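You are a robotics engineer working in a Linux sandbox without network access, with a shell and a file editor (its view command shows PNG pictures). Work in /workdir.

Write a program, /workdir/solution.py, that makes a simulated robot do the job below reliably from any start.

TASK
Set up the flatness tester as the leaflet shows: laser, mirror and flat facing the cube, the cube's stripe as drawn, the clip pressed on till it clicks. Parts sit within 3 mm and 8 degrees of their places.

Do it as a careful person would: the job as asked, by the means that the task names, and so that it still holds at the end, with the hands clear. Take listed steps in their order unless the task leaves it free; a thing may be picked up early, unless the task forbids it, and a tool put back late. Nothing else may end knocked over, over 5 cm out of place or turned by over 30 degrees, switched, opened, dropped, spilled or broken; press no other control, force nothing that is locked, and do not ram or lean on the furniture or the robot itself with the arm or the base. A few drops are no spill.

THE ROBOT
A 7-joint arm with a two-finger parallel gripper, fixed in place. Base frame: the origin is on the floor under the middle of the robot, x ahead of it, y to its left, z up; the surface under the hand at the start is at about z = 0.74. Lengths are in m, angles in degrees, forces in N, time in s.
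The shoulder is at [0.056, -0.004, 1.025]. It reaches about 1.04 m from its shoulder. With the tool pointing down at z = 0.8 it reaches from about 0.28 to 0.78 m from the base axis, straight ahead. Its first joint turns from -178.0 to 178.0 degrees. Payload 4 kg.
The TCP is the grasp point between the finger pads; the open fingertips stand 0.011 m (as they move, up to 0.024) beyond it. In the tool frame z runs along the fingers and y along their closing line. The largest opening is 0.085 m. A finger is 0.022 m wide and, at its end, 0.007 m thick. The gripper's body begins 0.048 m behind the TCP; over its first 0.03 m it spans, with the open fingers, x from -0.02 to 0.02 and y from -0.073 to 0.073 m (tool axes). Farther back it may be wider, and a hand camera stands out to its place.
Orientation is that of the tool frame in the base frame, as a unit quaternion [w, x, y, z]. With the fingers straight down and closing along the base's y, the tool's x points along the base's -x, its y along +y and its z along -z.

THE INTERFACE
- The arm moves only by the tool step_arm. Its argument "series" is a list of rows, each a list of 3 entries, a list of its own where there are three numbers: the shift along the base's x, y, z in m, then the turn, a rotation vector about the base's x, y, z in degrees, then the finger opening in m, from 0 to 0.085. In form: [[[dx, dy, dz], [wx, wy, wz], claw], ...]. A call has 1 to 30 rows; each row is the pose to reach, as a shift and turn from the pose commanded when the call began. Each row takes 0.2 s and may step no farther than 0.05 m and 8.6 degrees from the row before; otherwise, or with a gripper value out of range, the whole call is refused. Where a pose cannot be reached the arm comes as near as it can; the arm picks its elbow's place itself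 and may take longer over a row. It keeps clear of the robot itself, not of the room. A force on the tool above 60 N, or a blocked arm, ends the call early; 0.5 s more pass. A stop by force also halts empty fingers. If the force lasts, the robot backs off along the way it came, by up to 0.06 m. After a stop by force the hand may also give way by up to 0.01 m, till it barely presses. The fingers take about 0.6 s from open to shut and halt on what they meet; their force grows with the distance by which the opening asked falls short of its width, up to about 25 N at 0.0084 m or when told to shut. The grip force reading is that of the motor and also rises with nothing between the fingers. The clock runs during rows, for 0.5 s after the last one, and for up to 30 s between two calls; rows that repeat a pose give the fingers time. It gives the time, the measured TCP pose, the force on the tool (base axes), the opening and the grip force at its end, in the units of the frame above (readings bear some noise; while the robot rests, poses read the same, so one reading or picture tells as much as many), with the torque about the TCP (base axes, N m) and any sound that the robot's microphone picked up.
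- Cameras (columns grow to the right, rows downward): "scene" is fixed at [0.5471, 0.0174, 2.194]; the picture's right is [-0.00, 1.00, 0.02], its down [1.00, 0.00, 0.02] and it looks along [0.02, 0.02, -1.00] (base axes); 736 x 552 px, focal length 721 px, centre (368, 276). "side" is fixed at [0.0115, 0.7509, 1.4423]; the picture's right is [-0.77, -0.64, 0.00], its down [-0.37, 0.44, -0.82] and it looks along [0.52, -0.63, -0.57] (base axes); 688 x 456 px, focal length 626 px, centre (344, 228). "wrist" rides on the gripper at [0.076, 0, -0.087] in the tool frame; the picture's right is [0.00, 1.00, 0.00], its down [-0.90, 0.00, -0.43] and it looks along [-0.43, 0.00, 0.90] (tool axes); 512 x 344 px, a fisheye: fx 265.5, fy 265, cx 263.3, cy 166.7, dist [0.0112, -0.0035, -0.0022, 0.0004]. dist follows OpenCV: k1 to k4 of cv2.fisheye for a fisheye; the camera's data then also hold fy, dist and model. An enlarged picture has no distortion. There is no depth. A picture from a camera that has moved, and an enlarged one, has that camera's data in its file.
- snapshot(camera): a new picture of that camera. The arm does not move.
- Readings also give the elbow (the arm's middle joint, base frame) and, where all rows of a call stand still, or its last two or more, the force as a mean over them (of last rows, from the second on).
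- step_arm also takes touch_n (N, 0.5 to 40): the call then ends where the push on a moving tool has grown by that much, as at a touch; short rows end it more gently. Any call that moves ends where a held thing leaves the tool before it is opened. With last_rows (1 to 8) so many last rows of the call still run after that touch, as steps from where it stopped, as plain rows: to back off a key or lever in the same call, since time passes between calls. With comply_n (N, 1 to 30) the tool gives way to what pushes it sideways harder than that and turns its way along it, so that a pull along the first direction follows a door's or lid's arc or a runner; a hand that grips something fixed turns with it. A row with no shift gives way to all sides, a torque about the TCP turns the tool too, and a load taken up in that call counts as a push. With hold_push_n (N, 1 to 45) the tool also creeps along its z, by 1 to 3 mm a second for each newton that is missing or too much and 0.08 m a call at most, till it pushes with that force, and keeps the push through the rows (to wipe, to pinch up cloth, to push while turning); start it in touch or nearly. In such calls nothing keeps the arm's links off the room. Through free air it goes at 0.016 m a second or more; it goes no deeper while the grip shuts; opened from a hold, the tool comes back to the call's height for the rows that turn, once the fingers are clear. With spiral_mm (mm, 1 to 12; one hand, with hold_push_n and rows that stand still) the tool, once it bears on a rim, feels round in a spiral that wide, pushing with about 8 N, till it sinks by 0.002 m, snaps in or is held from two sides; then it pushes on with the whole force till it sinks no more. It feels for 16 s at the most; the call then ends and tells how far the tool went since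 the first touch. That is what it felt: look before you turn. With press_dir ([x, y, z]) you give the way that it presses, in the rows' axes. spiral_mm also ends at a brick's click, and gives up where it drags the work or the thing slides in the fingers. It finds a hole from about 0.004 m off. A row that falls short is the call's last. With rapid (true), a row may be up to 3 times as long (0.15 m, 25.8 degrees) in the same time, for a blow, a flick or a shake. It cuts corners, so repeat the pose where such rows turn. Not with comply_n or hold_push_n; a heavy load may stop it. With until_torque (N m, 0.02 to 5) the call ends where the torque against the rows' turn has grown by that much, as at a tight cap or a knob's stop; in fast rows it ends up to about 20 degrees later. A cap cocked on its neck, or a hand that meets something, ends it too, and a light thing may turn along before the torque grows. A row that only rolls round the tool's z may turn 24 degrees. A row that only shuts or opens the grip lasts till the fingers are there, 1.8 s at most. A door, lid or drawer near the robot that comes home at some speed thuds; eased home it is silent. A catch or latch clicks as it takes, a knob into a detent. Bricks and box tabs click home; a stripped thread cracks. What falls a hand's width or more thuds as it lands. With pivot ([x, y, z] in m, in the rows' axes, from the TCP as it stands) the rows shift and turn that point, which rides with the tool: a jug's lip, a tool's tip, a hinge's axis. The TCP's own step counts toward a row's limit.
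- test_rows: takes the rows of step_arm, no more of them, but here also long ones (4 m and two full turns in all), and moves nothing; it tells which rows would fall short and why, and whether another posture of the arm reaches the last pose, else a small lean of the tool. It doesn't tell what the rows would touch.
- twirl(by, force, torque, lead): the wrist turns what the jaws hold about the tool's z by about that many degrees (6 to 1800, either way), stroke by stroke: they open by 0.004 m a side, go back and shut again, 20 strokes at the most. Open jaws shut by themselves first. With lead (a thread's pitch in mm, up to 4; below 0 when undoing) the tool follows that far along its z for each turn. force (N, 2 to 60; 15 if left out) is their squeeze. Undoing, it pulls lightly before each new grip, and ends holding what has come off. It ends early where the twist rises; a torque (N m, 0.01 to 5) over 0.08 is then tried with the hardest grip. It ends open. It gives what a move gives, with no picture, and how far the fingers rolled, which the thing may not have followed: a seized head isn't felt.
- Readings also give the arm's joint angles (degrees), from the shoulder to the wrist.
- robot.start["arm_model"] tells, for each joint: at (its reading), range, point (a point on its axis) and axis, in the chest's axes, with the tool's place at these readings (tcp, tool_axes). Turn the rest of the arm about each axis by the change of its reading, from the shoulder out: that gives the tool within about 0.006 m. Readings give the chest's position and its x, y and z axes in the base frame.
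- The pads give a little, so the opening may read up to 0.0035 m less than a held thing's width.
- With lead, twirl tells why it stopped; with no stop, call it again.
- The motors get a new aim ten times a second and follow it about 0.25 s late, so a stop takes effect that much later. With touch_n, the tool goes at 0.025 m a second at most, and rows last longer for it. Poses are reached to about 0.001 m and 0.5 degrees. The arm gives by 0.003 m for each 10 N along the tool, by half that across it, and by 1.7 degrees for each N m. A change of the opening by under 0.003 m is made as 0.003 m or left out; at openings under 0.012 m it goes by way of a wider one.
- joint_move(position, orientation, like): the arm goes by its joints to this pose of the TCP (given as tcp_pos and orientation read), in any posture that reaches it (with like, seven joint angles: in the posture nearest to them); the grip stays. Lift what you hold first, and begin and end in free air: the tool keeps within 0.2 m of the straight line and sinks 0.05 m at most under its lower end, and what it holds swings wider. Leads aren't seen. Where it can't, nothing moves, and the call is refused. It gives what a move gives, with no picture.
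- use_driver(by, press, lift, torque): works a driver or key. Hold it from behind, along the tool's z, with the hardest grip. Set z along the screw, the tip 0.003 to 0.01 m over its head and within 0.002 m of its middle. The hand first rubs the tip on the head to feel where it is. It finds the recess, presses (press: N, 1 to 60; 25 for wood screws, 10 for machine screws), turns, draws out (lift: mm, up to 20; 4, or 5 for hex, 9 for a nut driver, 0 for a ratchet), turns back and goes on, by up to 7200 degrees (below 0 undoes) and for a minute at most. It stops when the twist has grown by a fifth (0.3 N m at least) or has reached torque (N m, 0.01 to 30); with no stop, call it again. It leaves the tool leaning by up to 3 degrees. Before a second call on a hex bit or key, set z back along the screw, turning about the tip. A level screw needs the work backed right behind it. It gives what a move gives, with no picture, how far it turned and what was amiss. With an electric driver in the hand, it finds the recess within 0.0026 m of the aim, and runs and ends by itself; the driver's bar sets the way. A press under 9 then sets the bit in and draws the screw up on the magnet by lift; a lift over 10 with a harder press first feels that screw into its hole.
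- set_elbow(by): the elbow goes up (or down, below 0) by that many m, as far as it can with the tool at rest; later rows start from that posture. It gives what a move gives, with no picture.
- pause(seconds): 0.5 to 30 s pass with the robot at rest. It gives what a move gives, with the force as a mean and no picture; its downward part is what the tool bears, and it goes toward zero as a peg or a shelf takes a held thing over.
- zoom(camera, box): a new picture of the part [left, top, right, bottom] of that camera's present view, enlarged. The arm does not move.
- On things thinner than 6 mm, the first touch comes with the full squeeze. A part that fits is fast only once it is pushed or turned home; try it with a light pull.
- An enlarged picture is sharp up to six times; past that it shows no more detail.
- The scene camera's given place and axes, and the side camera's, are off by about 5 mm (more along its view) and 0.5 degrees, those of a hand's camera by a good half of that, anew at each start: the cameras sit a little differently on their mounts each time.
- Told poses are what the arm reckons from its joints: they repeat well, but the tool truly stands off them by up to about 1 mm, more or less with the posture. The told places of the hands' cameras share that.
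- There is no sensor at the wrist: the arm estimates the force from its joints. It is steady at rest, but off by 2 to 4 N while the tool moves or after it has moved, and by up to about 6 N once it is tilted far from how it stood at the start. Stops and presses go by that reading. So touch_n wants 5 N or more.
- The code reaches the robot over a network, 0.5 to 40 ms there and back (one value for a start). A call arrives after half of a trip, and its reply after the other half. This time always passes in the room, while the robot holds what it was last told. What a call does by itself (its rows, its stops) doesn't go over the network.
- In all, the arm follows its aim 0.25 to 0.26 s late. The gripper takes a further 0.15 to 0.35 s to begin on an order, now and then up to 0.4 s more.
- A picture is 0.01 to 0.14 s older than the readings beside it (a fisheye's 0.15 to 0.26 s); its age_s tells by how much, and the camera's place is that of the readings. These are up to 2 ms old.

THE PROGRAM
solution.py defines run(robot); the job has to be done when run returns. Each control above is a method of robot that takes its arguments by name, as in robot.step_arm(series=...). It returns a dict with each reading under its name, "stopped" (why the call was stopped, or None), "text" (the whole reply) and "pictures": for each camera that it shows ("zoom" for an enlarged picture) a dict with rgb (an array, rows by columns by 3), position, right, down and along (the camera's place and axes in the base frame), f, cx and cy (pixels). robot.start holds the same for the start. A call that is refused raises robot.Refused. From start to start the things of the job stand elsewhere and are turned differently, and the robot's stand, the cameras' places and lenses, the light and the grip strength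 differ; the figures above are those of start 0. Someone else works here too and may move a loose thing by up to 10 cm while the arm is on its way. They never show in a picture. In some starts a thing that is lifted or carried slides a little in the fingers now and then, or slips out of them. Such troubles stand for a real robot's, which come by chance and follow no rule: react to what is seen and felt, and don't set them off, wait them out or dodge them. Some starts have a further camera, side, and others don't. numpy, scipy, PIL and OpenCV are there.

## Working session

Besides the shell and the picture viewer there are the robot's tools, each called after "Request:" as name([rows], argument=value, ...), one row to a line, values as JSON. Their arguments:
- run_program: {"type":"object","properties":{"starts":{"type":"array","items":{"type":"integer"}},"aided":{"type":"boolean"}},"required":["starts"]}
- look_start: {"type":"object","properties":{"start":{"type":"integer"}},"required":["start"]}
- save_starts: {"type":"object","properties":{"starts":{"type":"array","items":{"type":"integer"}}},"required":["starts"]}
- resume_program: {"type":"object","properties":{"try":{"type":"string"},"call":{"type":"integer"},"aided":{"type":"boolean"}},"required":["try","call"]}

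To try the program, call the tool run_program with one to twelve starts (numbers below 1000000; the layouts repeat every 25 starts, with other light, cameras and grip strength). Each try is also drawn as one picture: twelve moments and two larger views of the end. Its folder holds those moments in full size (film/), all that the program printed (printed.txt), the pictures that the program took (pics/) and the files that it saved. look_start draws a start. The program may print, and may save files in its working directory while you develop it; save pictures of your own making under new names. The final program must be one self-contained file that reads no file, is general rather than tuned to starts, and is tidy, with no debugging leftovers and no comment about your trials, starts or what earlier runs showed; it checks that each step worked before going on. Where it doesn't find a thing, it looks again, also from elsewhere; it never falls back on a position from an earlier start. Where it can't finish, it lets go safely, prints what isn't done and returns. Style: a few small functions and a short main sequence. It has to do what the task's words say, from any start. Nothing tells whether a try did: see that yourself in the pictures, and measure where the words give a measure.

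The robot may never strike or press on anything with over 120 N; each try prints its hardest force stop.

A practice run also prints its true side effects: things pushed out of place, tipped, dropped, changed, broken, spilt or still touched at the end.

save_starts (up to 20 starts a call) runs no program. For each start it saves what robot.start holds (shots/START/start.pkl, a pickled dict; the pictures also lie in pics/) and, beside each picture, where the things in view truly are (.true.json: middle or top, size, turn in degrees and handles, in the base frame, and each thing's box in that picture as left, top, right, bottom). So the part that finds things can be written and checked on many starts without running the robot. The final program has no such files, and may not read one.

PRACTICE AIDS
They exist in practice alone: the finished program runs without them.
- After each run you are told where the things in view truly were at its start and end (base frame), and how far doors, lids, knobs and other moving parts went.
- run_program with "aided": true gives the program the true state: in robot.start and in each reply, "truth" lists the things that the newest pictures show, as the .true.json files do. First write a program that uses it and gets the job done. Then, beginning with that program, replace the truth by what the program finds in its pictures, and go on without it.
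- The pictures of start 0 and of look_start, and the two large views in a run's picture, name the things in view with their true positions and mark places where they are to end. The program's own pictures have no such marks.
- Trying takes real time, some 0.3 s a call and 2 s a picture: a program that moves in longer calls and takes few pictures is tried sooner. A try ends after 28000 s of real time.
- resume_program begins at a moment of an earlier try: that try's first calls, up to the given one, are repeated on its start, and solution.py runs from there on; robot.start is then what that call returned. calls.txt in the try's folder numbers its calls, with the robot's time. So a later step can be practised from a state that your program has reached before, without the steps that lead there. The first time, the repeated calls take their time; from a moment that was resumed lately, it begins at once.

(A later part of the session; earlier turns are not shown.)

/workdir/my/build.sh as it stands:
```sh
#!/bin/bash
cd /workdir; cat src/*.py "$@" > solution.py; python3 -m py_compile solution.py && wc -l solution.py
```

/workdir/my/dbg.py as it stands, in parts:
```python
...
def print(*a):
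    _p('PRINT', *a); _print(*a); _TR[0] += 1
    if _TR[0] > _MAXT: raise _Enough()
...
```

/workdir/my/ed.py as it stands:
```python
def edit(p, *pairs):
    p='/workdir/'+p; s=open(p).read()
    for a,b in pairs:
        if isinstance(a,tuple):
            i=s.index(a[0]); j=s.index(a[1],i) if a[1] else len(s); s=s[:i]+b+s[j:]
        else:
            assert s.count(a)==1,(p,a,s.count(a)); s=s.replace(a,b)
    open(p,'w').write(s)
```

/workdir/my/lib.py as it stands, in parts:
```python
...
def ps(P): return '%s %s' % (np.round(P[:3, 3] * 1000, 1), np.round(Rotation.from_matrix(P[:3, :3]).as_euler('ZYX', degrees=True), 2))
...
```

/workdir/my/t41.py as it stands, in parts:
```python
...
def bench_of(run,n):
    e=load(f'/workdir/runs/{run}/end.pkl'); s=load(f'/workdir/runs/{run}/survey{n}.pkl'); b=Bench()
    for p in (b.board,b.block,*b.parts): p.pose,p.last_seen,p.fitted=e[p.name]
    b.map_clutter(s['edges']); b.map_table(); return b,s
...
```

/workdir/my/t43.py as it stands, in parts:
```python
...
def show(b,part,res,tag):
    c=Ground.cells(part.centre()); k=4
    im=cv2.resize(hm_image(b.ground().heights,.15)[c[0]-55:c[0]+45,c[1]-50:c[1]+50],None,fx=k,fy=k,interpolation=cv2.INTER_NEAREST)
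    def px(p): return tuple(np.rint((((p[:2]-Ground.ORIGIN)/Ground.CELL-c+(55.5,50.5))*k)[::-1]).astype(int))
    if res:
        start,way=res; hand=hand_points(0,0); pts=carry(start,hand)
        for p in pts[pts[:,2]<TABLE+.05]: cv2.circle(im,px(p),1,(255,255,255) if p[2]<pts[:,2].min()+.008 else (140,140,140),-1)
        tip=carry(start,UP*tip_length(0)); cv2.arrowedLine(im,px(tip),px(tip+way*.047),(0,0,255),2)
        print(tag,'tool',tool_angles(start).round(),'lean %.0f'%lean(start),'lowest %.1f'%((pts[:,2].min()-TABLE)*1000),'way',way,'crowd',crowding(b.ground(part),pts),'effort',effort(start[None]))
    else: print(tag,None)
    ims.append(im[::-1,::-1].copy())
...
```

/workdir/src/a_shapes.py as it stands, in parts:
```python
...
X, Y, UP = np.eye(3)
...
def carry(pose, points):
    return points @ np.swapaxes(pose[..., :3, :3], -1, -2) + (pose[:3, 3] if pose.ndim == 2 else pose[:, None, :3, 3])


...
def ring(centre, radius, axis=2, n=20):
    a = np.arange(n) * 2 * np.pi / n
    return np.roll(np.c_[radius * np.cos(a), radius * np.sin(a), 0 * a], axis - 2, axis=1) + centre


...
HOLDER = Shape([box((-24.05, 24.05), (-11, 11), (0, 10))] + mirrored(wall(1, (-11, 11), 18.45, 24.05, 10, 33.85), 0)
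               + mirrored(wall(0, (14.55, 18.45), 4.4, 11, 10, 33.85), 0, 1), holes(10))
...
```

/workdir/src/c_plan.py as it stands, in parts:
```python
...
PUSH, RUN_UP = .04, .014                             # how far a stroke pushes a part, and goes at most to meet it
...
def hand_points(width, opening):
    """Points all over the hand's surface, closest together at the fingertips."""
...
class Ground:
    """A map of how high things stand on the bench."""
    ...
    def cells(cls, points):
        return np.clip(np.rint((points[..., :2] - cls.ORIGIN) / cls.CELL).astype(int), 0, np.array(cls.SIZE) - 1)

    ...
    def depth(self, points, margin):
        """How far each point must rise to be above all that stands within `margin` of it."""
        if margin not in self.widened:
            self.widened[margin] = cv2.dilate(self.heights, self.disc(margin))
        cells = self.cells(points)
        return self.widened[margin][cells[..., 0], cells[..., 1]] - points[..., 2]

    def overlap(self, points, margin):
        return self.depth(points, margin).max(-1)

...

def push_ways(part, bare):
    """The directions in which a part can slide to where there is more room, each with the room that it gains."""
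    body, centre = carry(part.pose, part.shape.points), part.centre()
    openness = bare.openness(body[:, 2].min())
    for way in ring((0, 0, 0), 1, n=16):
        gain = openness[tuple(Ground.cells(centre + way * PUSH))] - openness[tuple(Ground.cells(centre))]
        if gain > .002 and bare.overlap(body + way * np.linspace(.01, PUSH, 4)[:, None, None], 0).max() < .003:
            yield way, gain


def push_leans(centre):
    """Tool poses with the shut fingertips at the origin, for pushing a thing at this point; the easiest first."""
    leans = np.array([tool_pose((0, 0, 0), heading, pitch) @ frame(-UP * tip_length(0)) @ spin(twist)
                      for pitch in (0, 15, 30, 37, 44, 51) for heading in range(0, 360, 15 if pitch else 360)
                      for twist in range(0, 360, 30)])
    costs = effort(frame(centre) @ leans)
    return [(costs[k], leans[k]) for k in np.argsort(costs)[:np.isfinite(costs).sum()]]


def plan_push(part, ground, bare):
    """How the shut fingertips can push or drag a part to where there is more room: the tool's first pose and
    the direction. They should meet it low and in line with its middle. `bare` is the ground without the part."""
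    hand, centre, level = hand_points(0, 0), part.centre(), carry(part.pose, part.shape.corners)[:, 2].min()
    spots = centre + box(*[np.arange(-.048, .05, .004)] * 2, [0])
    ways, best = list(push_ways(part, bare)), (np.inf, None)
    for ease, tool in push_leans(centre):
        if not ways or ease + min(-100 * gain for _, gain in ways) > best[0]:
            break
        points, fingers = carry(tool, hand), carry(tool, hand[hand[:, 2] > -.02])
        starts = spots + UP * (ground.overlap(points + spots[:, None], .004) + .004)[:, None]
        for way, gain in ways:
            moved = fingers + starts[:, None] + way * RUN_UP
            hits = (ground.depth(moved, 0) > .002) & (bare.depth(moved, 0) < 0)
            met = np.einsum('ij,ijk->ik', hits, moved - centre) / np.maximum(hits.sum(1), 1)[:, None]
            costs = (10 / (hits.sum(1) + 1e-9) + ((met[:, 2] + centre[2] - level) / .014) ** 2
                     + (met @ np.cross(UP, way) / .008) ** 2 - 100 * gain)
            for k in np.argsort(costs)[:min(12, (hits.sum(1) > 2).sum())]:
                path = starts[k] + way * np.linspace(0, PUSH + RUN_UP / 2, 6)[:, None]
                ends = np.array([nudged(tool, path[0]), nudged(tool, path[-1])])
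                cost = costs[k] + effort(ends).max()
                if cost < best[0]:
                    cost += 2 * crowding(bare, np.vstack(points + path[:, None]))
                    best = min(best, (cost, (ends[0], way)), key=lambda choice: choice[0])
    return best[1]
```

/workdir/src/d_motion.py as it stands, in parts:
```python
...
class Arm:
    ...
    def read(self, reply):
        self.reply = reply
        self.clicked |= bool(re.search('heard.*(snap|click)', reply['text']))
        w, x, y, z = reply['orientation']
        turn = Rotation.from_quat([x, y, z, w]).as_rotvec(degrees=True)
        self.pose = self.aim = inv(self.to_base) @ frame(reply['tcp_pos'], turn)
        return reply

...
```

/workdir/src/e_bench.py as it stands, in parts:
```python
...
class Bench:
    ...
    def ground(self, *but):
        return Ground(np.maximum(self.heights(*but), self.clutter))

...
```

```bash
cd /workdir; cat src/a_shapes.py; sed -n '/^def plan_push/,$p' src_v3/c_plan.py; cat my/t41.py my/dbg.py
```

```text
"""Sets up the flatness tester in the leaflet's order.

Parts are found and measured by fitting their edges to the hand camera's pictures. A grasp is chosen
that suits both where a part lies and where it goes; failing that, the part is first put down elsewhere.
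Poses are 4 x 4 matrices in metres, in the work frame: the base frame, turned about the arm's first joint
to face the work. The parts' drawings are in millimetres.
"""
import itertools
import re
from contextlib import suppress

import cv2
import numpy as np
from numpy.linalg import inv, norm
from scipy import ndimage
from scipy.optimize import least_squares
from scipy.spatial import ConvexHull, KDTree
from scipy.spatial.transform import Rotation

TABLE = 0.74
X, Y, UP = np.eye(3)


class Trouble(Exception):
    """A step went wrong; the text says how."""


# ---------------------------------------------------------------- poses

def frame(shift=(0, 0, 0), turn=(0, 0, 0)):
    pose = np.eye(4)
    pose[:3, :3] = Rotation.from_rotvec(turn, degrees=True).as_matrix()
    pose[:3, 3] = shift
    return pose


def spin(yaw, x=0., y=0., z=0.):
    return frame((x, y, z), (0, 0, yaw))


def raised(pose, by):
    return frame(UP * by) @ pose


def nudged(pose, shift=(0, 0, 0), turn=(0, 0, 0), about=(0, 0, 0)):
    """The pose shifted, and turned round one of its own points, all in the work frame's axes."""
    point = carry(pose, np.asarray(about, float))
    return frame(point + shift, turn) @ frame(-point) @ pose


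def carry(pose, points):
    return points @ np.swapaxes(pose[..., :3, :3], -1, -2) + (pose[:3, 3] if pose.ndim == 2 else pose[:, None, :3, 3])


def gap(start, end):
    """Shift and turn from one pose to another, in the axes that they are given in."""
    turn = Rotation.from_matrix(end[:3, :3] @ start[:3, :3].T).as_rotvec(degrees=True)
    return end[:3, 3] - start[:3, 3], turn


def lean(pose):
    return np.degrees(np.arccos(np.minimum(abs(pose[..., 2, 2]), 1)))


def levelled(pose, about):
    """An upright pose without its slight tilt."""
    return nudged(pose, turn=np.degrees(np.cross(pose[:3, 2], UP)), about=about)


def unit(v):
    return v / np.maximum(norm(v, axis=-1, keepdims=True), 1e-12)


def dot(a, b):
    return np.sum(a * b, -1)


def wrap(angle):
    return (angle + 180) % 360 - 180


# ---------------------------------------------------------------- shapes

def box(x, y, z):
    return np.array(list(itertools.product(x, y, z)), float)


def prism(axis, span, outline):
    return np.array([np.roll([s, a, b], axis) for a, b in outline for s in span], float)


def ring(centre, radius, axis=2, n=20):
    a = np.arange(n) * 2 * np.pi / n
    return np.roll(np.c_[radius * np.cos(a), radius * np.sin(a), 0 * a], axis - 2, axis=1) + centre


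def rod(x0, x1, z, radius):
    return np.vstack([ring((x, 0, z), radius, 0) for x in (x0, x1)])


def oblong(x0, x1, y0, y1, z):
    return np.array([[x0, y0, z], [x1, y0, z], [x1, y1, z], [x0, y1, z]], float)


def mirrored(solid, *axes):
    solids = [solid]
    for axis in axes:
        solids += [s * np.where(np.arange(3) == axis, -1, 1) for s in solids]
    return solids


def wall(axis, span, inner, outer, foot, top):
    """A wall that runs along x or y, with a lead-in on its inner top edge."""
    outline = [(inner, foot), (outer, foot), (outer, top), (inner + 1, top), (inner, top - 1.5)]
    return prism(axis, span, [p[::-1] for p in outline] if axis else outline)


def holes(z):
    return [(ring((x, 0, level), 3.55), normal) for x in (-11, 11) for level, normal in ((z, UP), (0, -UP))]


class Shape:
    """Convex solids and flat marks, with sample points along every edge that a picture can show."""

    def __init__(self, solids, marks=(), step=1.):
        self.solids = [s / 1000 for s in solids]
        self.corners = np.vstack(self.solids)
        self.low, self.high = self.corners.min(0), self.corners.max(0)
        self.middle, self.radius = (self.low + self.high) / 2, norm(self.high - self.low) / 2
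        hulls = [ConvexHull(s) for s in self.solids]
        self.planes = [np.unique(h.equations.round(7), axis=0) for h in hulls]
        edges = [(*h.points[np.delete(h.simplices[f], k)], h.equations[f, :3], h.equations[g, :3])
                 for h in hulls for (f, k), g in np.ndenumerate(h.neighbors)
                 if g > f and h.equations[f, :3] @ h.equations[g, :3] < .9995]
        edges += [(loop[k - 1] / 1000, loop[k] / 1000, np.array(normal), np.array(normal))
                  for loop, normal in marks for k in range(len(loop) == 2, len(loop))]
        samples = [(a + (b - a) * (k + .5) / n, unit(b - a), n1, n2) for a, b, n1, n2 in edges
                   for n in [max(1, round(norm(b - a) * 1000 / step))] for k in range(n)]
        points, along, n1, n2 = np.array(samples).transpose(1, 0, 2)
        around = np.array([self.contains(points + 1.2e-4 * (np.cos(a) * n1 + np.sin(a) * np.cross(along, n1)))
                           for a in np.radians(np.arange(15, 360, 30))])
        flush = (around.sum(0) == 6) & ((around != np.roll(around, 1, 0)).sum(0) == 2) & (dot(n1, n2) < .85)
        keep = ~flush & ~around.all(0)
        self.points, self.along, self.n1, self.n2 = points[keep], along[keep], n1[keep], n2[keep]
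        self.is_mark = dot(self.n1, self.n2) > .9995
        self.is_round = (dot(self.n1, self.n2) > .85) & ~self.is_mark
        grid = box(*np.linspace(self.low, self.high, 17)[1::2].T)
        self.inside = grid[self.contains(grid)]

    def contains(self, points):
        return np.any([(points @ p[:, :3].T + p[:, 3]).max(1) < 0 for p in self.planes], 0)

    def hides(self, points, eye):
        hidden = np.zeros(len(points), bool)
        for p in self.planes:
            a, b = p[:, :3] @ points.T + p[:, 3:] + 5e-5, (p[:, :3] @ eye + p[:, 3] + 5e-5)[:, None]
            t = a / (a - b + 1e-12)
            hidden |= np.where(a > 0, np.where(b < 0, t, 2), 0).max(0) < np.where((a <= 0) & (b > 0), t, 1).min(0)
        return hidden

    def visible(self, pose, eye, others=()):
        """Indices of the edge points in sight of the eye, given other (shape, pose) pairs."""
        own_eye = carry(inv(pose), eye)
        front1, front2 = dot(own_eye - self.points, self.n1) > 0, dot(own_eye - self.points, self.n2) > 0
        seen = np.flatnonzero(np.where(self.is_round, front1 != front2, front1 | front2))
        seen = seen[~self.hides(self.points[seen], own_eye)]
        middle = carry(pose, self.middle)
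        for shape, at in others:
            if norm(np.cross(carry(at, shape.middle) - eye, unit(middle - eye))) < shape.radius + self.radius:
                seen = seen[~shape.hides(carry(inv(at) @ pose, self.points[seen]), carry(inv(at), eye))]
        return seen

    def resting(self, up, yaw, place=(0, 0, 0)):
        """The pose in which it lies on a place with this axis of its own upward."""
        pose = spin(yaw) @ frame(turn=Rotation.align_vectors([UP], [up])[0].as_rotvec(degrees=True))
        return nudged(pose, place - np.r_[carry(pose, self.middle)[:2], carry(pose, self.corners)[:, 2].min()])

    def twins(self):
        """Its turns that fill the same box but differ in looks, beginning with no turn."""
        size, found = self.high - self.low, []
        for turn in sorted(Rotation.create_group('O').as_rotvec(degrees=True), key=lambda t: norm(t * (2, 2, 1))):
            twin = frame(self.middle, turn) @ frame(-self.middle)
            if np.allclose(abs(twin[:3, :3]) @ size, size):
                points = KDTree(carry(twin, self.points))
                found += [twin] * all(points.query(carry(other, self.points))[0].max() > .0012 for other in found)
        return np.array(found)


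# The board's places as the leaflet shows them from above, the laser at -x: x and y in mm, turn in degrees.
PLACES = {'cradle': (-98, 0, 0), 'seat': (30, 0, 0), 'flat': (30, 70, 0), 'mirror': (108, 0, -90),
          'screen': (30, -70, 0), 'lens': (-33, 0, 90)}
PINS = [carry(spin(turn, x, y), np.array([side, 0, 0])) for x, y, turn in PLACES.values() for side in (-11, 11)]
DECK = box((-139.6, 139.6), (-94.7, 94.7), (0, 16))
PRINT = [(oblong(*sides, 16), UP) for sides in ((-134.1, -19.85, -89.25, -58), (-60, 97, -.75, .75),
                                                (29.25, 30.75, -59.1, 59.1))]
GRID = [(ring(hole, radius, n=8), UP) for hole in box(range(-125, 126, 25), range(-75, 76, 25), [16])
        for radius in (1.95, 2.38) if hole[0] > -20 or hole[1] > -60]
BOARD = Shape([DECK], PRINT + [(ring(pin + UP * 23.8, 1.65, n=10), UP) for pin in PINS], step=3)
BOARD_CLOSE = Shape([DECK], PRINT + GRID, step=1.5)
BLOCK = Shape([box((-25, 25), (-72, 72), (0, 17.7))], step=2)
HOLDER = Shape([box((-24.05, 24.05), (-11, 11), (0, 10))] + mirrored(wall(1, (-11, 11), 18.45, 24.05, 10, 33.85), 0)
               + mirrored(wall(0, (14.55, 18.45), 4.4, 11, 10, 33.85), 0, 1), holes(10))
SEAT = Shape([box((-18, 18), (-18, 18), (0, 19.5))] + mirrored(wall(1, (-18, 18), 12.9, 18, 19.5, 25.5), 0)
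             + mirrored(wall(0, (-12.9, 12.9), 12.9, 18, 19.5, 25.5), 1), holes(19.5))
CRADLE = Shape([box((-19, 19), (-16, 16), (0, 21.4))] + mirrored(wall(0, (-19, 19), 10.35, 16, 21.4, 31.5), 1)
               + mirrored(wall(1, (16, 19), 9.45, 14, 11.5, 31.5), 0, 1), holes(21.4))
STRIPE = (carry(spin(45), oblong(-15.6, 15.6, -1.25, 1.25, 25)), UP)
CAP = [(carry(spin(turn), box([12.45], (-12.4, 12.4), [22.85])), carry(spin(turn), X)) for turn in (0, 90, 180, 270)]
CUBE = Shape([box((-12.4, 12.4), (-12.4, 12.4), (0.2, 25))], [STRIPE, *CAP])
LASER = Shape(mirrored(prism(1, (-12, 12), [(0, 32), (24, 32), (24, 20.7), (22, 19.5), (2, 19.5), (0, 20.7)]), 0)
              + [rod(-19.5, 19.5, 12, 10), rod(32, 39, 12, 4)])
CLIP = Shape([box((-9, 9), (-19.55, 19.55), (22.9, 27.9))] + mirrored(box((-9, 9), (10.8, 19.55), (12.3, 22.9)), 1)
             + mirrored(prism(0, (-9, 9), [(19.55, 0), (19.55, 12.3), (16.45, 12.3), (16.45, 2), (17.55, 0)]), 1))
SLOTS = box([0], (-.057, -.019, .019, .057), [.005])
SLAB = box((-18, 18), (-4, 4), (0, 46))
FACED_PLATE = Shape([SLAB], [(ring((0, -4.1, 22), 12.5, 1, 48), (0, -1, 0))])
CLEAR_PLATE = Shape([SLAB], [(ring((0, 4.1 * side, 22), 12.5, 1, 48), (0, side, 0)) for side in (-1, 1)])


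class Part:
    """A thing on the bench. It goes on `host` at `place`, sinking `depth` into it. `turns` are the turns
    about its z that leave it alike, `grip_cost` rates gripping it along its x, y and z, and `sides` are
    those of its axes that can point up when it lies loose, the usual one first."""

    def __init__(self, name, shape, host=None, place=None, depth=0., turns=(0, 180), grip_cost=(0, 0, 0),
                 sides=(UP, X, Y, -UP), colour=None):
        self.name, self.shape, self.host, self.place, self.depth = name, shape, host, place, depth
        self.turns, self.grip_cost, self.sides, self.colour = turns, grip_cost, sides, colour
        self.pose, self.fitted, self.unsure = None, False, False        # unsure: which way round it is
        self.last_seen, self.up = None, sides[0]                        # what is known while it is lost

    def goals(self):
        return [self.host.pose @ self.place @ spin(turn) for turn in self.turns]

    def centre(self):
        return carry(self.pose, self.shape.middle)

    def lose(self):
        self.last_seen, self.up = self.centre(), self.pose[2, :3]
        self.pose, self.fitted = None, False

    def check_place(self, tilt=7):
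        """Notes whether it sits in its place; if so, its pose is taken the way round that the leaflet has it."""
        self.fitted, goal, middle = False, self.goals()[0], self.shape.middle
        weights = (.2, 1, 1) if self.shape is LASER else 1              # the laser's roll is set right at the end
        for pose in (self.pose @ spin(turn) for turn in self.turns):
            turned = gap(pose, goal)[1] @ goal[:3, :3] * weights
            if norm(carry(pose, middle) - carry(goal, middle)) < .005 and norm(turned) < tilt:
                self.pose, self.fitted = pose, True
                break
        return self.fitted


def leaflet_steps(board):
    """The parts in the order of the leaflet's steps 2 to 8."""
    def pinned(name, shape, place):
        x, y, turn = PLACES[place]
        return Part(name, shape, board, spin(turn, x / 1000, y / 1000, .016), .008, grip_cost=(0, .6, 0))

    def plate(name, colour, faced):
        return Part(name, FACED_PLATE if faced else CLEAR_PLATE, holders[name], frame(UP * .01), .024,
                    (0,) if faced else (0, 180), (0, 2, 0), (UP, Y, -Y, X), colour)

    cradle, seat = pinned('cradle', CRADLE, 'cradle'), pinned('seat', SEAT, 'seat')
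    holders = {name: pinned(name + ' holder', HOLDER, name) for name in ('flat', 'mirror', 'screen', 'lens')}
    return [cradle, seat,
            Part('cube', CUBE, seat, frame(UP * .0195), .006),
            Part('laser', LASER, cradle, frame(UP * .0194), .012, (0,), (1.5, 0, 0), (UP, X), 'gold'),
            Part('clip', CLIP, cradle, frame(UP * .0192), .0123, (0, 180), (2, 0, 2), (X, UP, Y, -UP), 'red'),
            *holders.values(),
            plate('flat', 'gold', faced=True), plate('mirror', 'green', faced=True),
            plate('screen', 'white', faced=False), plate('lens', 'blue', faced=False)]

def plan_push(part, ground, bare):
    """How the shut fingertips can push a part to where there is more room: the tool's first and last pose.
    `bare` is the ground without the part."""
    body, hand, centre = carry(part.pose, part.shape.points), hand_points(0, 0), part.centre() * (1, 1, 0)
    level, best = body[:, 2].min(), (np.inf, None)
    openness = bare.openness(level)
    leans = np.array([tool_pose((0, 0, 0), heading, pitch) @ frame(-UP * tip_length(0)) @ spin(twist)
                      for heading in range(0, 360, 15) for pitch in (0, 15, 30, 37, 44, 51)
                      for twist in range(0, 360, 30)])
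    leans[:, 2, 3] += level + .005 - carry(leans, hand[hand[:, 2] > .015])[..., 2].min(1)
    for way, standoff in itertools.product(ring((0, 0, 0), 1, n=16), (.016, .028, .04)):
        gain = openness[tuple(Ground.cells(centre + way * PUSH))] - openness[tuple(Ground.cells(centre))]
        if gain < .002 or bare.overlap(body + way * np.linspace(.01, PUSH, 4)[:, None, None], 0).max() > .003:
            continue
        starts = frame(centre + way * (((body - centre) @ way).min() - standoff)) @ leans
        ends = frame(way * (standoff + PUSH - .01)) @ starts
        costs = effort(starts) + effort(ends) - 200 * gain
        for k in np.flatnonzero(costs < best[0]):
            first, last = carry(starts[k], hand), carry(ends[k], hand)
            cost = costs[k] + crowding(ground, first) + max(crowding(bare, last), crowding(bare, (first + last) / 2))
            best = min(best, (cost, (starts[k], ends[k])), key=lambda choice: choice[0])
    return best[1]

exec(open('/workdir/my/lib.py').read())
def bench_of(run,n):
    e=load(f'/workdir/runs/{run}/end.pkl'); s=load(f'/workdir/runs/{run}/survey{n}.pkl'); b=Bench()
    for p in (b.board,b.block,*b.parts): p.pose,p.last_seen,p.fitted=e[p.name]
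    b.map_clutter(s['edges']); b.map_table(); return b,s
if __name__=='__main__':
    ims=[]
    for run,n in (('028_start47',1),('028_start47',2),('028_start147',1)):
        b,s=bench_of(run,n)
        part=max((p for p in b.parts if p.shape is HOLDER),key=lambda p:norm(p.centre()[:2])); print(run,part.name,ps(part.pose))
        c=Ground.cells(part.centre())
        for H in (np.maximum(s['edges'],TABLE),b.ground().heights):
            ims.append(cv2.resize(hm_image(H,.2)[c[0]-110:c[0]+70,c[1]-90:c[1]+90][::-1,::-1],None,fx=2.3,fy=2.3,interpolation=cv2.INTER_NEAREST))
    mont(ims[0::2]+ims[1::2],'/workdir/my/m1.png',3)


# ======== dev logging
import time as _t, pickle as _pk, sys as _sys
np.set_printoptions(precision=2, suppress=True, linewidth=200)
_T0 = _t.time(); _N = [0]; _LOG = []
_print = print
_OUT = open('log.txt', 'w')
_MAXT = 5
def _p(*a): _print('[%4d]' % (_t.time() - _T0), *a, flush=True, file=_OUT)
import warnings as _w; _w.filterwarnings('ignore', 'Gimbal')
def _ps(P): return '%s %s' % (np.round(P[:3, 3] * 1000, 1), np.round(Rotation.from_matrix(P[:3, :3]).as_euler('ZYX', degrees=True), 1))
_follow = Arm.follow
def follow(self, poses, **o):
    r = _follow(self, poses, **o); s, t = gap(poses[-1], self.pose); R = self.reply
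    extra = [l for l in R['text'].split('\n') if l.split(':')[0] not in ('mean force', "joints allow a turn about the tool's z of", 'clock','tcp_pos','orientation','force','wrist_torque','grip_width','finger_force','joint angles','elbow','chest position','chest axes')]
    _p('   mv%d' % len(poses), np.round(self.pose[:3, 3] * 1000, 1), np.round(tool_angles(self.pose)).astype(int), 'e', np.round(s * 1000, 1), '%.1f' % norm(t), 'F', R['force'], 'w%.1f' % (R['grip_width'] * 1000), 'J', np.round(R['joint angles']).astype(int), 't%d' % R['clock'], o or '', [l[:110] for l in extra] or '')
    return r
Arm.follow = follow
_NAMES = {id(v): k for k, v in list(globals().items()) if isinstance(v, Shape)}
def _draw(view, shape, pose, others, name):
    im = cv2.resize(np.ascontiguousarray(view.rgb[..., ::-1]), None, fx=1.5, fy=1.5, interpolation=cv2.INTER_CUBIC)
    im = np.clip(255 * (im / 255.) ** .7, 0, 255).astype(np.uint8)
    seen, px, n = view.outline(shape, pose, others)
    ok = np.abs(edge_offsets(view, px, n, 3)) < max(.8, .00025 / view.pixel_size(pose[:3, 3]))
    for p, o in zip(px, ok): cv2.circle(im, tuple(np.rint(((p + .5) * 1.5 - .5) * 16).astype(int)), 14, (0, 255, 0) if o else (0, 0, 255), -1, cv2.LINE_AA, 4)
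    cv2.imwrite(name, im)
def _note(caller, view, shape, start, pose, others):
    _N[0] += 1; nm = _NAMES.get(id(shape), '?')
    d = carry(pose, shape.middle) - carry(start, shape.middle); score = agreement(view, shape, pose, others)
    _p(' fit#%d' % _N[0], caller, nm, 'score %.2f/%d' % (score, evidence(view, shape, pose, others)), _ps(pose), 'moved', np.round(d * 1000, 1), np.round(gap(start, pose)[1], 1))
    _draw(view, shape, pose, others, 'f%03d_%s_%s.jpg' % (_N[0], caller, nm))
    _LOG.append(dict(n=_N[0], caller=caller, name=nm, pic=view.picture, cam=view.pose, start=start, pose=pose, score=score, others=[(_NAMES.get(id(s)), p) for s, p in others], blinds=[(s.solids, p) for s, p in view.blinds]))
_measure = measure
def measure(view, shape, guesses, span, slack, others=(), **k):
    pose = _measure(view, shape, guesses, span, slack, others, **k); caller = _sys._getframe(1).f_code.co_name
    if caller != 'measure_leaning': _note(caller, view, shape, guesses[len(guesses) // 2], pose, others)
    return pose
_ml = measure_leaning
def measure_leaning(view, shape, start, span, others):
    pose = _ml(view, shape, start, span, others); _note('lean', view, shape, start, pose, others); return pose
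def _trace(cls, *names):
    for name in names:
        def make(f, name):
            def g(self, *a, **k):
                _p(name.upper(), *[x.name for x in a if isinstance(x, Part)])
                r = f(self, *a, **k)
                if name in ('identify', 'find'): _p(' ->', name, r, _ps(a[0].pose), 'unsure' * bool(a[0].unsure))
                if name == 'measure_held': _p(' -> held', r, _ps(self.in_hand))
                if name == 'untwist': _p(' -> J', self.reply['joint angles'])
                return r
            return g
        setattr(cls, name, make(getattr(cls, name), name))
_trace(Job, 'push', 'level', 'take_hold', 'straighten', 'pick', 'insert', 'set_down', 'put_down', 'release', 'install', 'find_board', 'press', 'survey', 'free_hand', 'find', 'identify', 'look_around', 'take_stock', 'measure_held')
_trace(Arm, 'untwist')
_plan = Job.plan
def plan(self, part):
    r = _plan(self, part)
    if r[0] is None: _p(' plan: none'); return r
    g = self.grasps(part); k = r[0]; gr = self.bench.ground(part)
    _p(' plan', part.name, 'axis', g.axes[k], 'costs %.1f' % g.costs[k], [('%.1f' % effort(P @ g.poses[k:k + 1])[0], float(g.room_cost(k, P, gr)), np.round(tool_angles(P @ g.poses[k])).tolist()) for P in (part.pose, r[1])], 'tcp', np.round(g.poses[k][:3, 3] * 1000, 1), _ps(r[1]), r[2:])
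    return r
Job.plan = plan
_TR = [0]
class _Enough(BaseException): pass
def print(*a):
    _p('PRINT', *a); _print(*a); _TR[0] += 1
    if _TR[0] > _MAXT: raise _Enough()
_eh = edge_heights; _S = [0]; _JOB = []
def edge_heights(views):
    E = _eh(views); _S[0] += 1; b = _JOB[0].bench
    _pk.dump(dict(views=[dict(pic=v.picture, cam=v.pose, tool=v.blinds[0][1], fingers=v.blinds[0][0].solids) for v in views], edges=E,
                  parts={p.name: (p.pose, p.last_seen, p.fitted) for p in (b.board, b.block, *b.parts)}), open('survey%d.pkl' % _S[0], 'wb'))
    return E
_init = Job.__init__
def init(self, robot): _JOB.append(self); _init(self, robot)
Job.__init__ = init
_run = run
def run(robot):
    try: _run(robot)
    except _Enough: _print('enough')
    finally:
        _pk.dump(_LOG, open('fits.pkl', 'wb'))
        if _JOB: b = _JOB[0].bench; _pk.dump({p.name: (p.pose, p.last_seen, p.fitted) for p in (b.board, b.block, *b.parts)} | {'mount': _JOB[0].arm.mount}, open('end.pkl', 'wb'))
```

```bash
cd /workdir; cat > /tmp/e.py <<'E'
exec(open('my/ed.py').read())
edit('src/c_plan.py',
("""            moved = fingers + starts[:, None] + way * RUN_UP
            hits = (ground.depth(moved, 0) > .002) & (bare.depth(moved, 0) < 0)
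""","""            moved, aside = fingers + starts[:, None] + way * RUN_UP, np.cross(UP, way)
            hits = np.all([ground.depth(moved + aside * off, 0) > .002 for off in (-.004, .004)], 0)
            hits &= bare.depth(moved, 0) < 0
"""),
("""(met @ np.cross(UP, way) / .008) ** 2""","""(met @ aside / .008) ** 2"""),
("They should meet it low and in line with its middle.","They should meet it squarely, low and in line with its middle."))
E
python3 /tmp/e.py; my/build.sh; time python3 my/t43.py
```

```text
1623 solution.py
028_start47 1 21s tool [165.  37.   0.] lean 37 lowest 27.9 way [-1.  0.  0.] crowd 0.5 effort [2.03]
028_start47 2 21s tool [165.  37.   0.] lean 37 lowest 27.9 way [-1.  0.  0.] crowd 0.5 effort [2.03]
028_start147 1 19s tool [ 80. -18. -33.] lean 37 lowest 12.4 way [ 0.71 -0.71  0.  ] crowd 0.0 effort [2.62]
028_start147 2 19s tool [-100.   18.   33.] lean 37 lowest 13.7 way [ 0.71 -0.71  0.  ] crowd 0.7 effort [2.61]
028_start39 1 94s tool [105.   0. -30.] lean 30 lowest 7.8 way [-0.92  0.38  0.  ] crowd 0.5 effort [1.15]
real	2m54.104s
user	2m48.602s
sys	0m5.372s
```

View /workdir/my/m1.png

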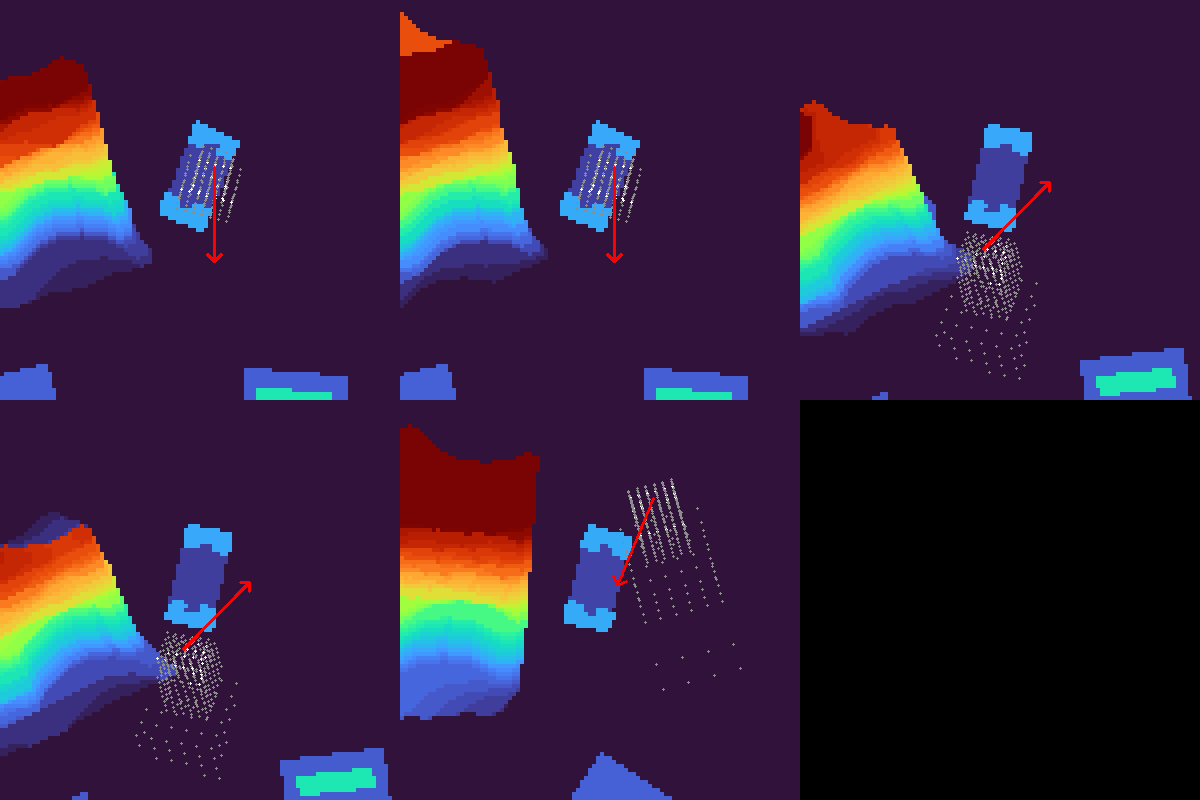

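```bash
cd /workdir; cat > /tmp/e.py <<'E'
exec(open('my/ed.py').read())
edit('src/c_plan.py',
(("def push_ways(part, bare):","def push_leans(centre):"),'''def push_ways(part, bare):
    """The directions in which a part can slide to more room and no farther off, each with the room that it gains."""
    body, centre = carry(part.pose, part.shape.points), part.centre()
    openness = bare.openness(body[:, 2].min())
    for way in ring((0, 0, 0), 1, n=16):
        end = centre + way * PUSH
        gain = openness[tuple(Ground.cells(end))] - openness[tuple(Ground.cells(centre))]
        free = bare.overlap(body + way * np.linspace(.01, PUSH, 4)[:, None, None], 0).max() < .003
        if free and gain > .002 and norm(end[:2]) < max(norm(centre[:2]), .8):
            yield way, gain


'''),
("""    hand, centre, level = hand_points(0, 0), part.centre(), carry(part.pose, part.shape.corners)[:, 2].min()
""","""    hand, centre, body = hand_points(0, 0), part.centre(), carry(part.pose, part.shape.corners) - part.centre()
"""),
("""for off in (-.004, .004)], 0)""","""for off in (-.005, .005)], 0)"""),
("""            costs = (10 / (hits.sum(1) + 1e-9) + ((met[:, 2] + centre[2] - level) / .014) ** 2
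                     + (met @ aside / .008) ** 2 - 100 * gain)
""","""            tipping = (met[:, 2] - body[:, 2].min()) / (body @ way).max()
            costs = 20 / (hits.sum(1) + 1e-9) + tipping ** 2 + (met @ aside / .004) ** 2 - 100 * gain
"""))
E
cat my/ed.py; python3 /tmp/e.py; my/build.sh; sed -n '/^def push_ways/,$p' src/c_plan.py; sed -i "s/print(tag,'tool'/print(tag,part.centre().round(3),'tool'/" my/t43.py; time python3 my/t43.py
```

```text
def edit(p, *pairs):
    p='/workdir/'+p; s=open(p).read()
    for a,b in pairs:
        if isinstance(a,tuple):
            i=s.index(a[0]); j=s.index(a[1],i) if a[1] else len(s); s=s[:i]+b+s[j:]
        else:
            assert s.count(a)==1,(p,a,s.count(a)); s=s.replace(a,b)
    open(p,'w').write(s)
1625 solution.py
def push_ways(part, bare):
    """The directions in which a part can slide to more room and no farther off, each with the room that it gains."""
    body, centre = carry(part.pose, part.shape.points), part.centre()
    openness = bare.openness(body[:, 2].min())
    for way in ring((0, 0, 0), 1, n=16):
        end = centre + way * PUSH
        gain = openness[tuple(Ground.cells(end))] - openness[tuple(Ground.cells(centre))]
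        free = bare.overlap(body + way * np.linspace(.01, PUSH, 4)[:, None, None], 0).max() < .003
        if free and gain > .002 and norm(end[:2]) < max(norm(centre[:2]), .8):
            yield way, gain


def push_leans(centre):
    """Tool poses with the shut fingertips at the origin, for pushing a thing at this point; the easiest first."""
    leans = np.array([tool_pose((0, 0, 0), heading, pitch) @ frame(-UP * tip_length(0)) @ spin(twist)
                      for pitch in (0, 15, 30, 37, 44, 51) for heading in range(0, 360, 15 if pitch else 360)
                      for twist in range(0, 360, 30)])
    costs = effort(frame(centre) @ leans)
    return [(costs[k], leans[k]) for k in np.argsort(costs)[:np.isfinite(costs).sum()]]


def plan_push(part, ground, bare):
    """How the shut fingertips can push or drag a part to where there is more room: the tool's first pose and
    the direction. They should meet it squarely, low and in line with its middle. `bare` is the ground without the part."""
    hand, centre, body = hand_points(0, 0), part.centre(), carry(part.pose, part.shape.corners) - part.centre()
    spots = centre + box(*[np.arange(-.048, .05, .004)] * 2, [0])
    ways, best = list(push_ways(part, bare)), (np.inf, None)
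    for ease, tool in push_leans(centre):
        if not ways or ease + min(-100 * gain for _, gain in ways) > best[0]:
            break
        points, fingers = carry(tool, hand), carry(tool, hand[hand[:, 2] > -.02])
        starts = spots + UP * (ground.overlap(points + spots[:, None], .004) + .004)[:, None]
        for way, gain in ways:
            moved, aside = fingers + starts[:, None] + way * RUN_UP, np.cross(UP, way)
            hits = np.all([ground.depth(moved + aside * off, 0) > .002 for off in (-.005, .005)], 0)
            hits &= bare.depth(moved, 0) < 0
            met = np.einsum('ij,ijk->ik', hits, moved - centre) / np.maximum(hits.sum(1), 1)[:, None]
            tipping = (met[:, 2] - body[:, 2].min()) / (body @ way).max()
            costs = 20 / (hits.sum(1) + 1e-9) + tipping ** 2 + (met @ aside / .004) ** 2 - 100 * gain
            for k in np.argsort(costs)[:min(12, (hits.sum(1) > 2).sum())]:
                path = starts[k] + way * np.linspace(0, PUSH + RUN_UP / 2, 6)[:, None]
                ends = np.array([nudged(tool, path[0]), nudged(tool, path[-1])])
                cost = costs[k] + effort(ends).max()
                if cost < best[0]:
                    cost += 2 * crowding(bare, np.vstack(points + path[:, None]))
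                    best = min(best, (cost, (ends[0], way)), key=lambda choice: choice[0])
    return best[1]

028_start47 1 15s [ 0.94 -0.16  0.76] tool [180.  37.   0.] lean 37 lowest 31.1 way [-1.  0.  0.] crowd 0.5 effort [2.2]
028_start47 2 15s [ 0.94 -0.16  0.76] tool [180.  37.   0.] lean 37 lowest 31.1 way [-1.  0.  0.] crowd 0.5 effort [2.2]
028_start147 1 11s None
028_start147 2 11s None
028_start39 1 71s [ 0.81 -0.23  0.76] tool [145.  18. -33.] lean 37 lowest 10.8 way [-0.92  0.38  0.  ] crowd 0.5 effort [2.5]
real	2m4.708s
user	1m59.843s
sys	0m4.884s
```

```bash
cd /workdir; cat > my/t44.py <<'E'
__name__='x'
exec(open('/workdir/my/t41.py').read())
for run,n in (('028_start47',1),('028_start147',1),('028_start147',2)):
    b,s=bench_of(run,n)
    part=max((p for p in b.parts if p.shape is HOLDER),key=lambda p:norm(p.centre()[:2]))
    print(run,ps(part.pose),norm(part.centre()[:2]))
    bare=b.ground(part); body, centre = carry(part.pose, part.shape.points), part.centre()
    openness = bare.openness(body[:, 2].min())
    for way in ring((0, 0, 0), 1, n=16):
        end = centre + way * PUSH
        gain = openness[tuple(Ground.cells(end))] - openness[tuple(Ground.cells(centre))]
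        print(way.round(2),'%.3f %.3f'%(gain,bare.overlap(body + way * np.linspace(.01, PUSH, 4)[:, None, None], 0).max()))
E
python3 my/t44.py; ls runs | tail -8; ls runs/028_start147 | grep -v '^f[0-9]' | head -30
```

```text
028_start47 [ 940.9 -164.4  739.6] [-22.54   0.07   0.19] 0.9551952688683696
[1. 0. 0.] -0.034 0.000
[0.92 0.38 0.  ] -0.043 0.000
[0.71 0.71 0.  ] -0.047 0.096
[0.38 0.92 0.  ] -0.040 0.108
[0. 1. 0.] -0.028 0.096
[-0.38  0.92  0.  ] -0.014 0.066
[-0.71  0.71  0.  ] 0.003 0.036
[-0.92  0.38  0.  ] 0.018 0.009
[-1.  0.  0.] 0.034 0.000
[-0.92 -0.38  0.  ] 0.041 0.000
[-0.71 -0.71  0.  ] 0.042 0.000
[-0.38 -0.92  0.  ] 0.036 0.000
[-0. -1.  0.] 0.027 0.000
[ 0.38 -0.92  0.  ] 0.014 0.000
[ 0.71 -0.71  0.  ] -0.004 0.000
[ 0.92 -0.38  0.  ] -0.020 0.000
028_start147 [956.2  -2.8 739.2] [-12.27   0.06   0.26] 0.9562175975522846
[1. 0. 0.] -0.029 0.001
[0.92 0.38 0.  ] -0.040 0.001
[0.71 0.71 0.  ] -0.045 0.001
[0.38 0.92 0.  ] -0.043 0.112
[0. 1. 0.] -0.034 0.112
[-0.38  0.92  0.  ] -0.016 0.097
[-0.71  0.71  0.  ] 0.000 0.052
[-0.92  0.38  0.  ] 0.010 0.016
[-1.  0.  0.] 0.027 0.010
[-0.92 -0.38  0.  ] 0.038 0.001
[-0.71 -0.71  0.  ] 0.043 0.001
[-0.38 -0.92  0.  ] 0.040 0.001
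[-0. -1.  0.] 0.030 0.001
[ 0.38 -0.92  0.  ] 0.020 0.001
[ 0.71 -0.71  0.  ] 0.006 0.001
[ 0.92 -0.38  0.  ] -0.013 0.001
028_start147 [956.2  -2.8 739.2] [-12.27   0.06   0.26] 0.9562175975522846
[1. 0. 0.] -0.031 0.001
[0.92 0.38 0.  ] -0.042 0.001
[0.71 0.71 0.  ] -0.048 0.001
[0.38 0.92 0.  ] -0.046 0.112
[0. 1. 0.] -0.038 0.112
[-0.38  0.92  0.  ] -0.020 0.097
[-0.71  0.71  0.  ] -0.003 0.055
[-0.92  0.38  0.  ] 0.010 0.016
[-1.  0.  0.] 0.022 0.013
[-0.92 -0.38  0.  ] 0.033 0.001
[-0.71 -0.71  0.  ] 0.039 0.001
[-0.38 -0.92  0.  ] 0.037 0.001
[-0. -1.  0.] 0.028 0.001
[ 0.38 -0.92  0.  ] 0.019 0.001
[ 0.71 -0.71  0.  ] 0.004 0.001
[ 0.92 -0.38  0.  ] -0.016 0.001
026_start20
026_start21
026_start22
026_start23
026_start24
028_start147
028_start39
028_start47
calls.txt
end.pkl
film
film.png
fits.pkl
log.txt
pics
printed.txt
solution.py
survey1.pkl
survey2.pkl
```

View /workdir/my/m1.png

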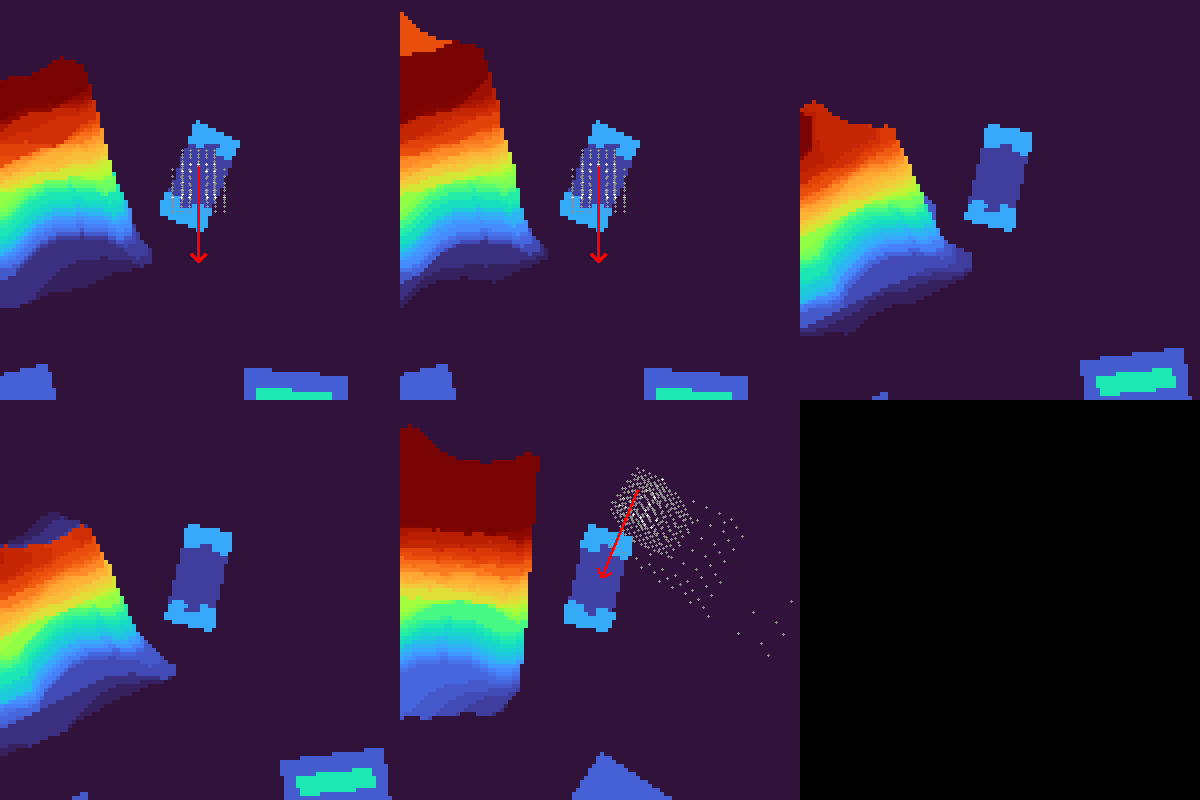

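```bash
cd /workdir; cat > /tmp/e.py <<'E'
exec(open('my/ed.py').read())
edit('src/c_plan.py',
("""(ground.overlap(points + spots[:, None], .004) + .004)""","""(ground.overlap(points + spots[:, None], .002) + .003)"""),
('''    """How the shut fingertips can push or drag a part to where there is more room: the tool's first pose and
    the direction. They should meet it squarely, low and in line with its middle. `bare` is the ground without the part."""''',
'''    """How the shut fingertips can push or drag a part to where there is more room: the tool's first pose and the
    direction. They should meet it squarely, low and in line with its middle. `bare` is the ground without the part."""'''))
E
python3 /tmp/e.py; my/build.sh; time python3 my/t43.py
```

```text
1625 solution.py
028_start47 1 16s [ 0.94 -0.16  0.76] tool [180.  37.   0.] lean 37 lowest 25.9 way [-1.  0.  0.] crowd 0.5 effort [2.57]
028_start47 2 16s [ 0.94 -0.16  0.76] tool [180.  37.   0.] lean 37 lowest 25.9 way [-1.  0.  0.] crowd 0.5 effort [2.57]
028_start147 1 11s [ 0.96 -0.    0.76] tool [159.  31. -21.] lean 37 lowest 27.0 way [-0.92 -0.38  0.  ] crowd 0.5 effort [2.66]
028_start147 2 11s [ 0.96 -0.    0.76] tool [159.  31. -21.] lean 37 lowest 27.0 way [-0.92 -0.38  0.  ] crowd 0.5 effort [2.66]
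028_start39 1 73s [ 0.81 -0.23  0.76] tool [176.  26. -16.] lean 30 lowest 26.5 way [-1.  0.  0.] crowd 0.5 effort [1.15]
real	2m7.919s
user	2m2.943s
sys	0m4.994s
```

View /workdir/my/m1.png

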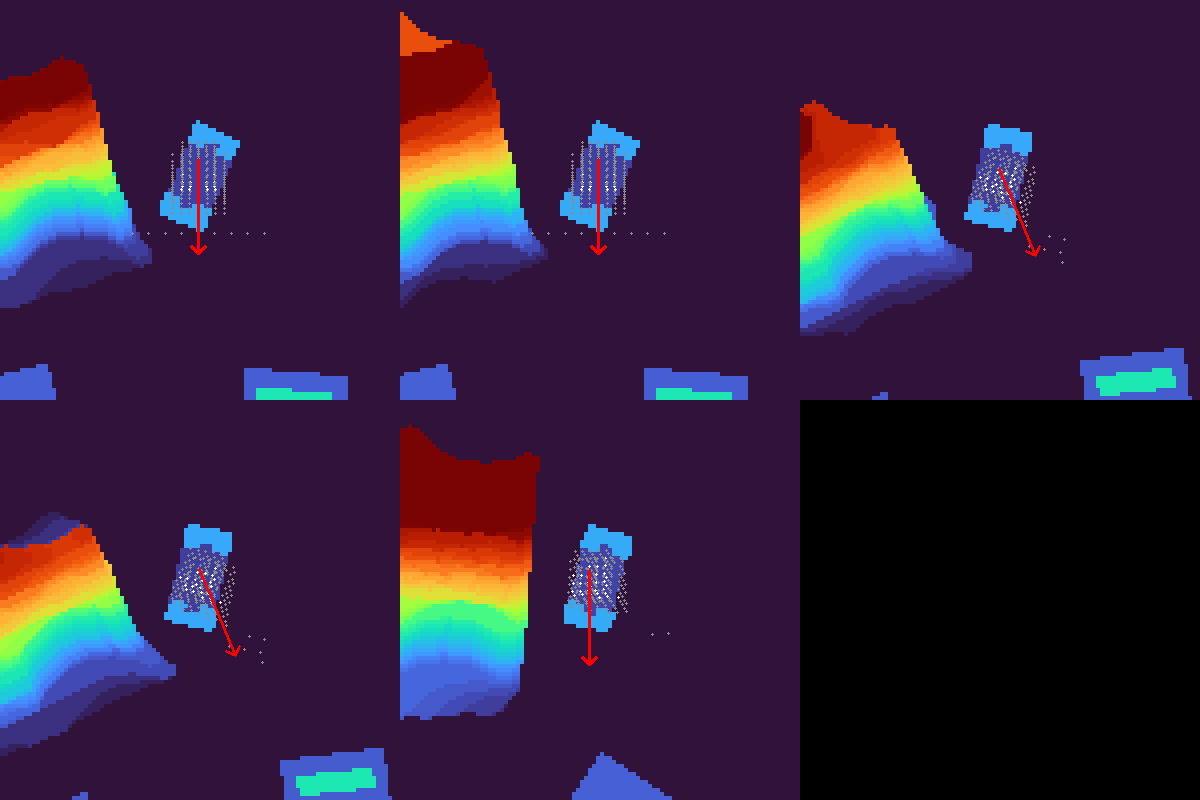

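```bash
cd /workdir; my/build.sh my/dbg.py
```

```text
1709 solution.py
```

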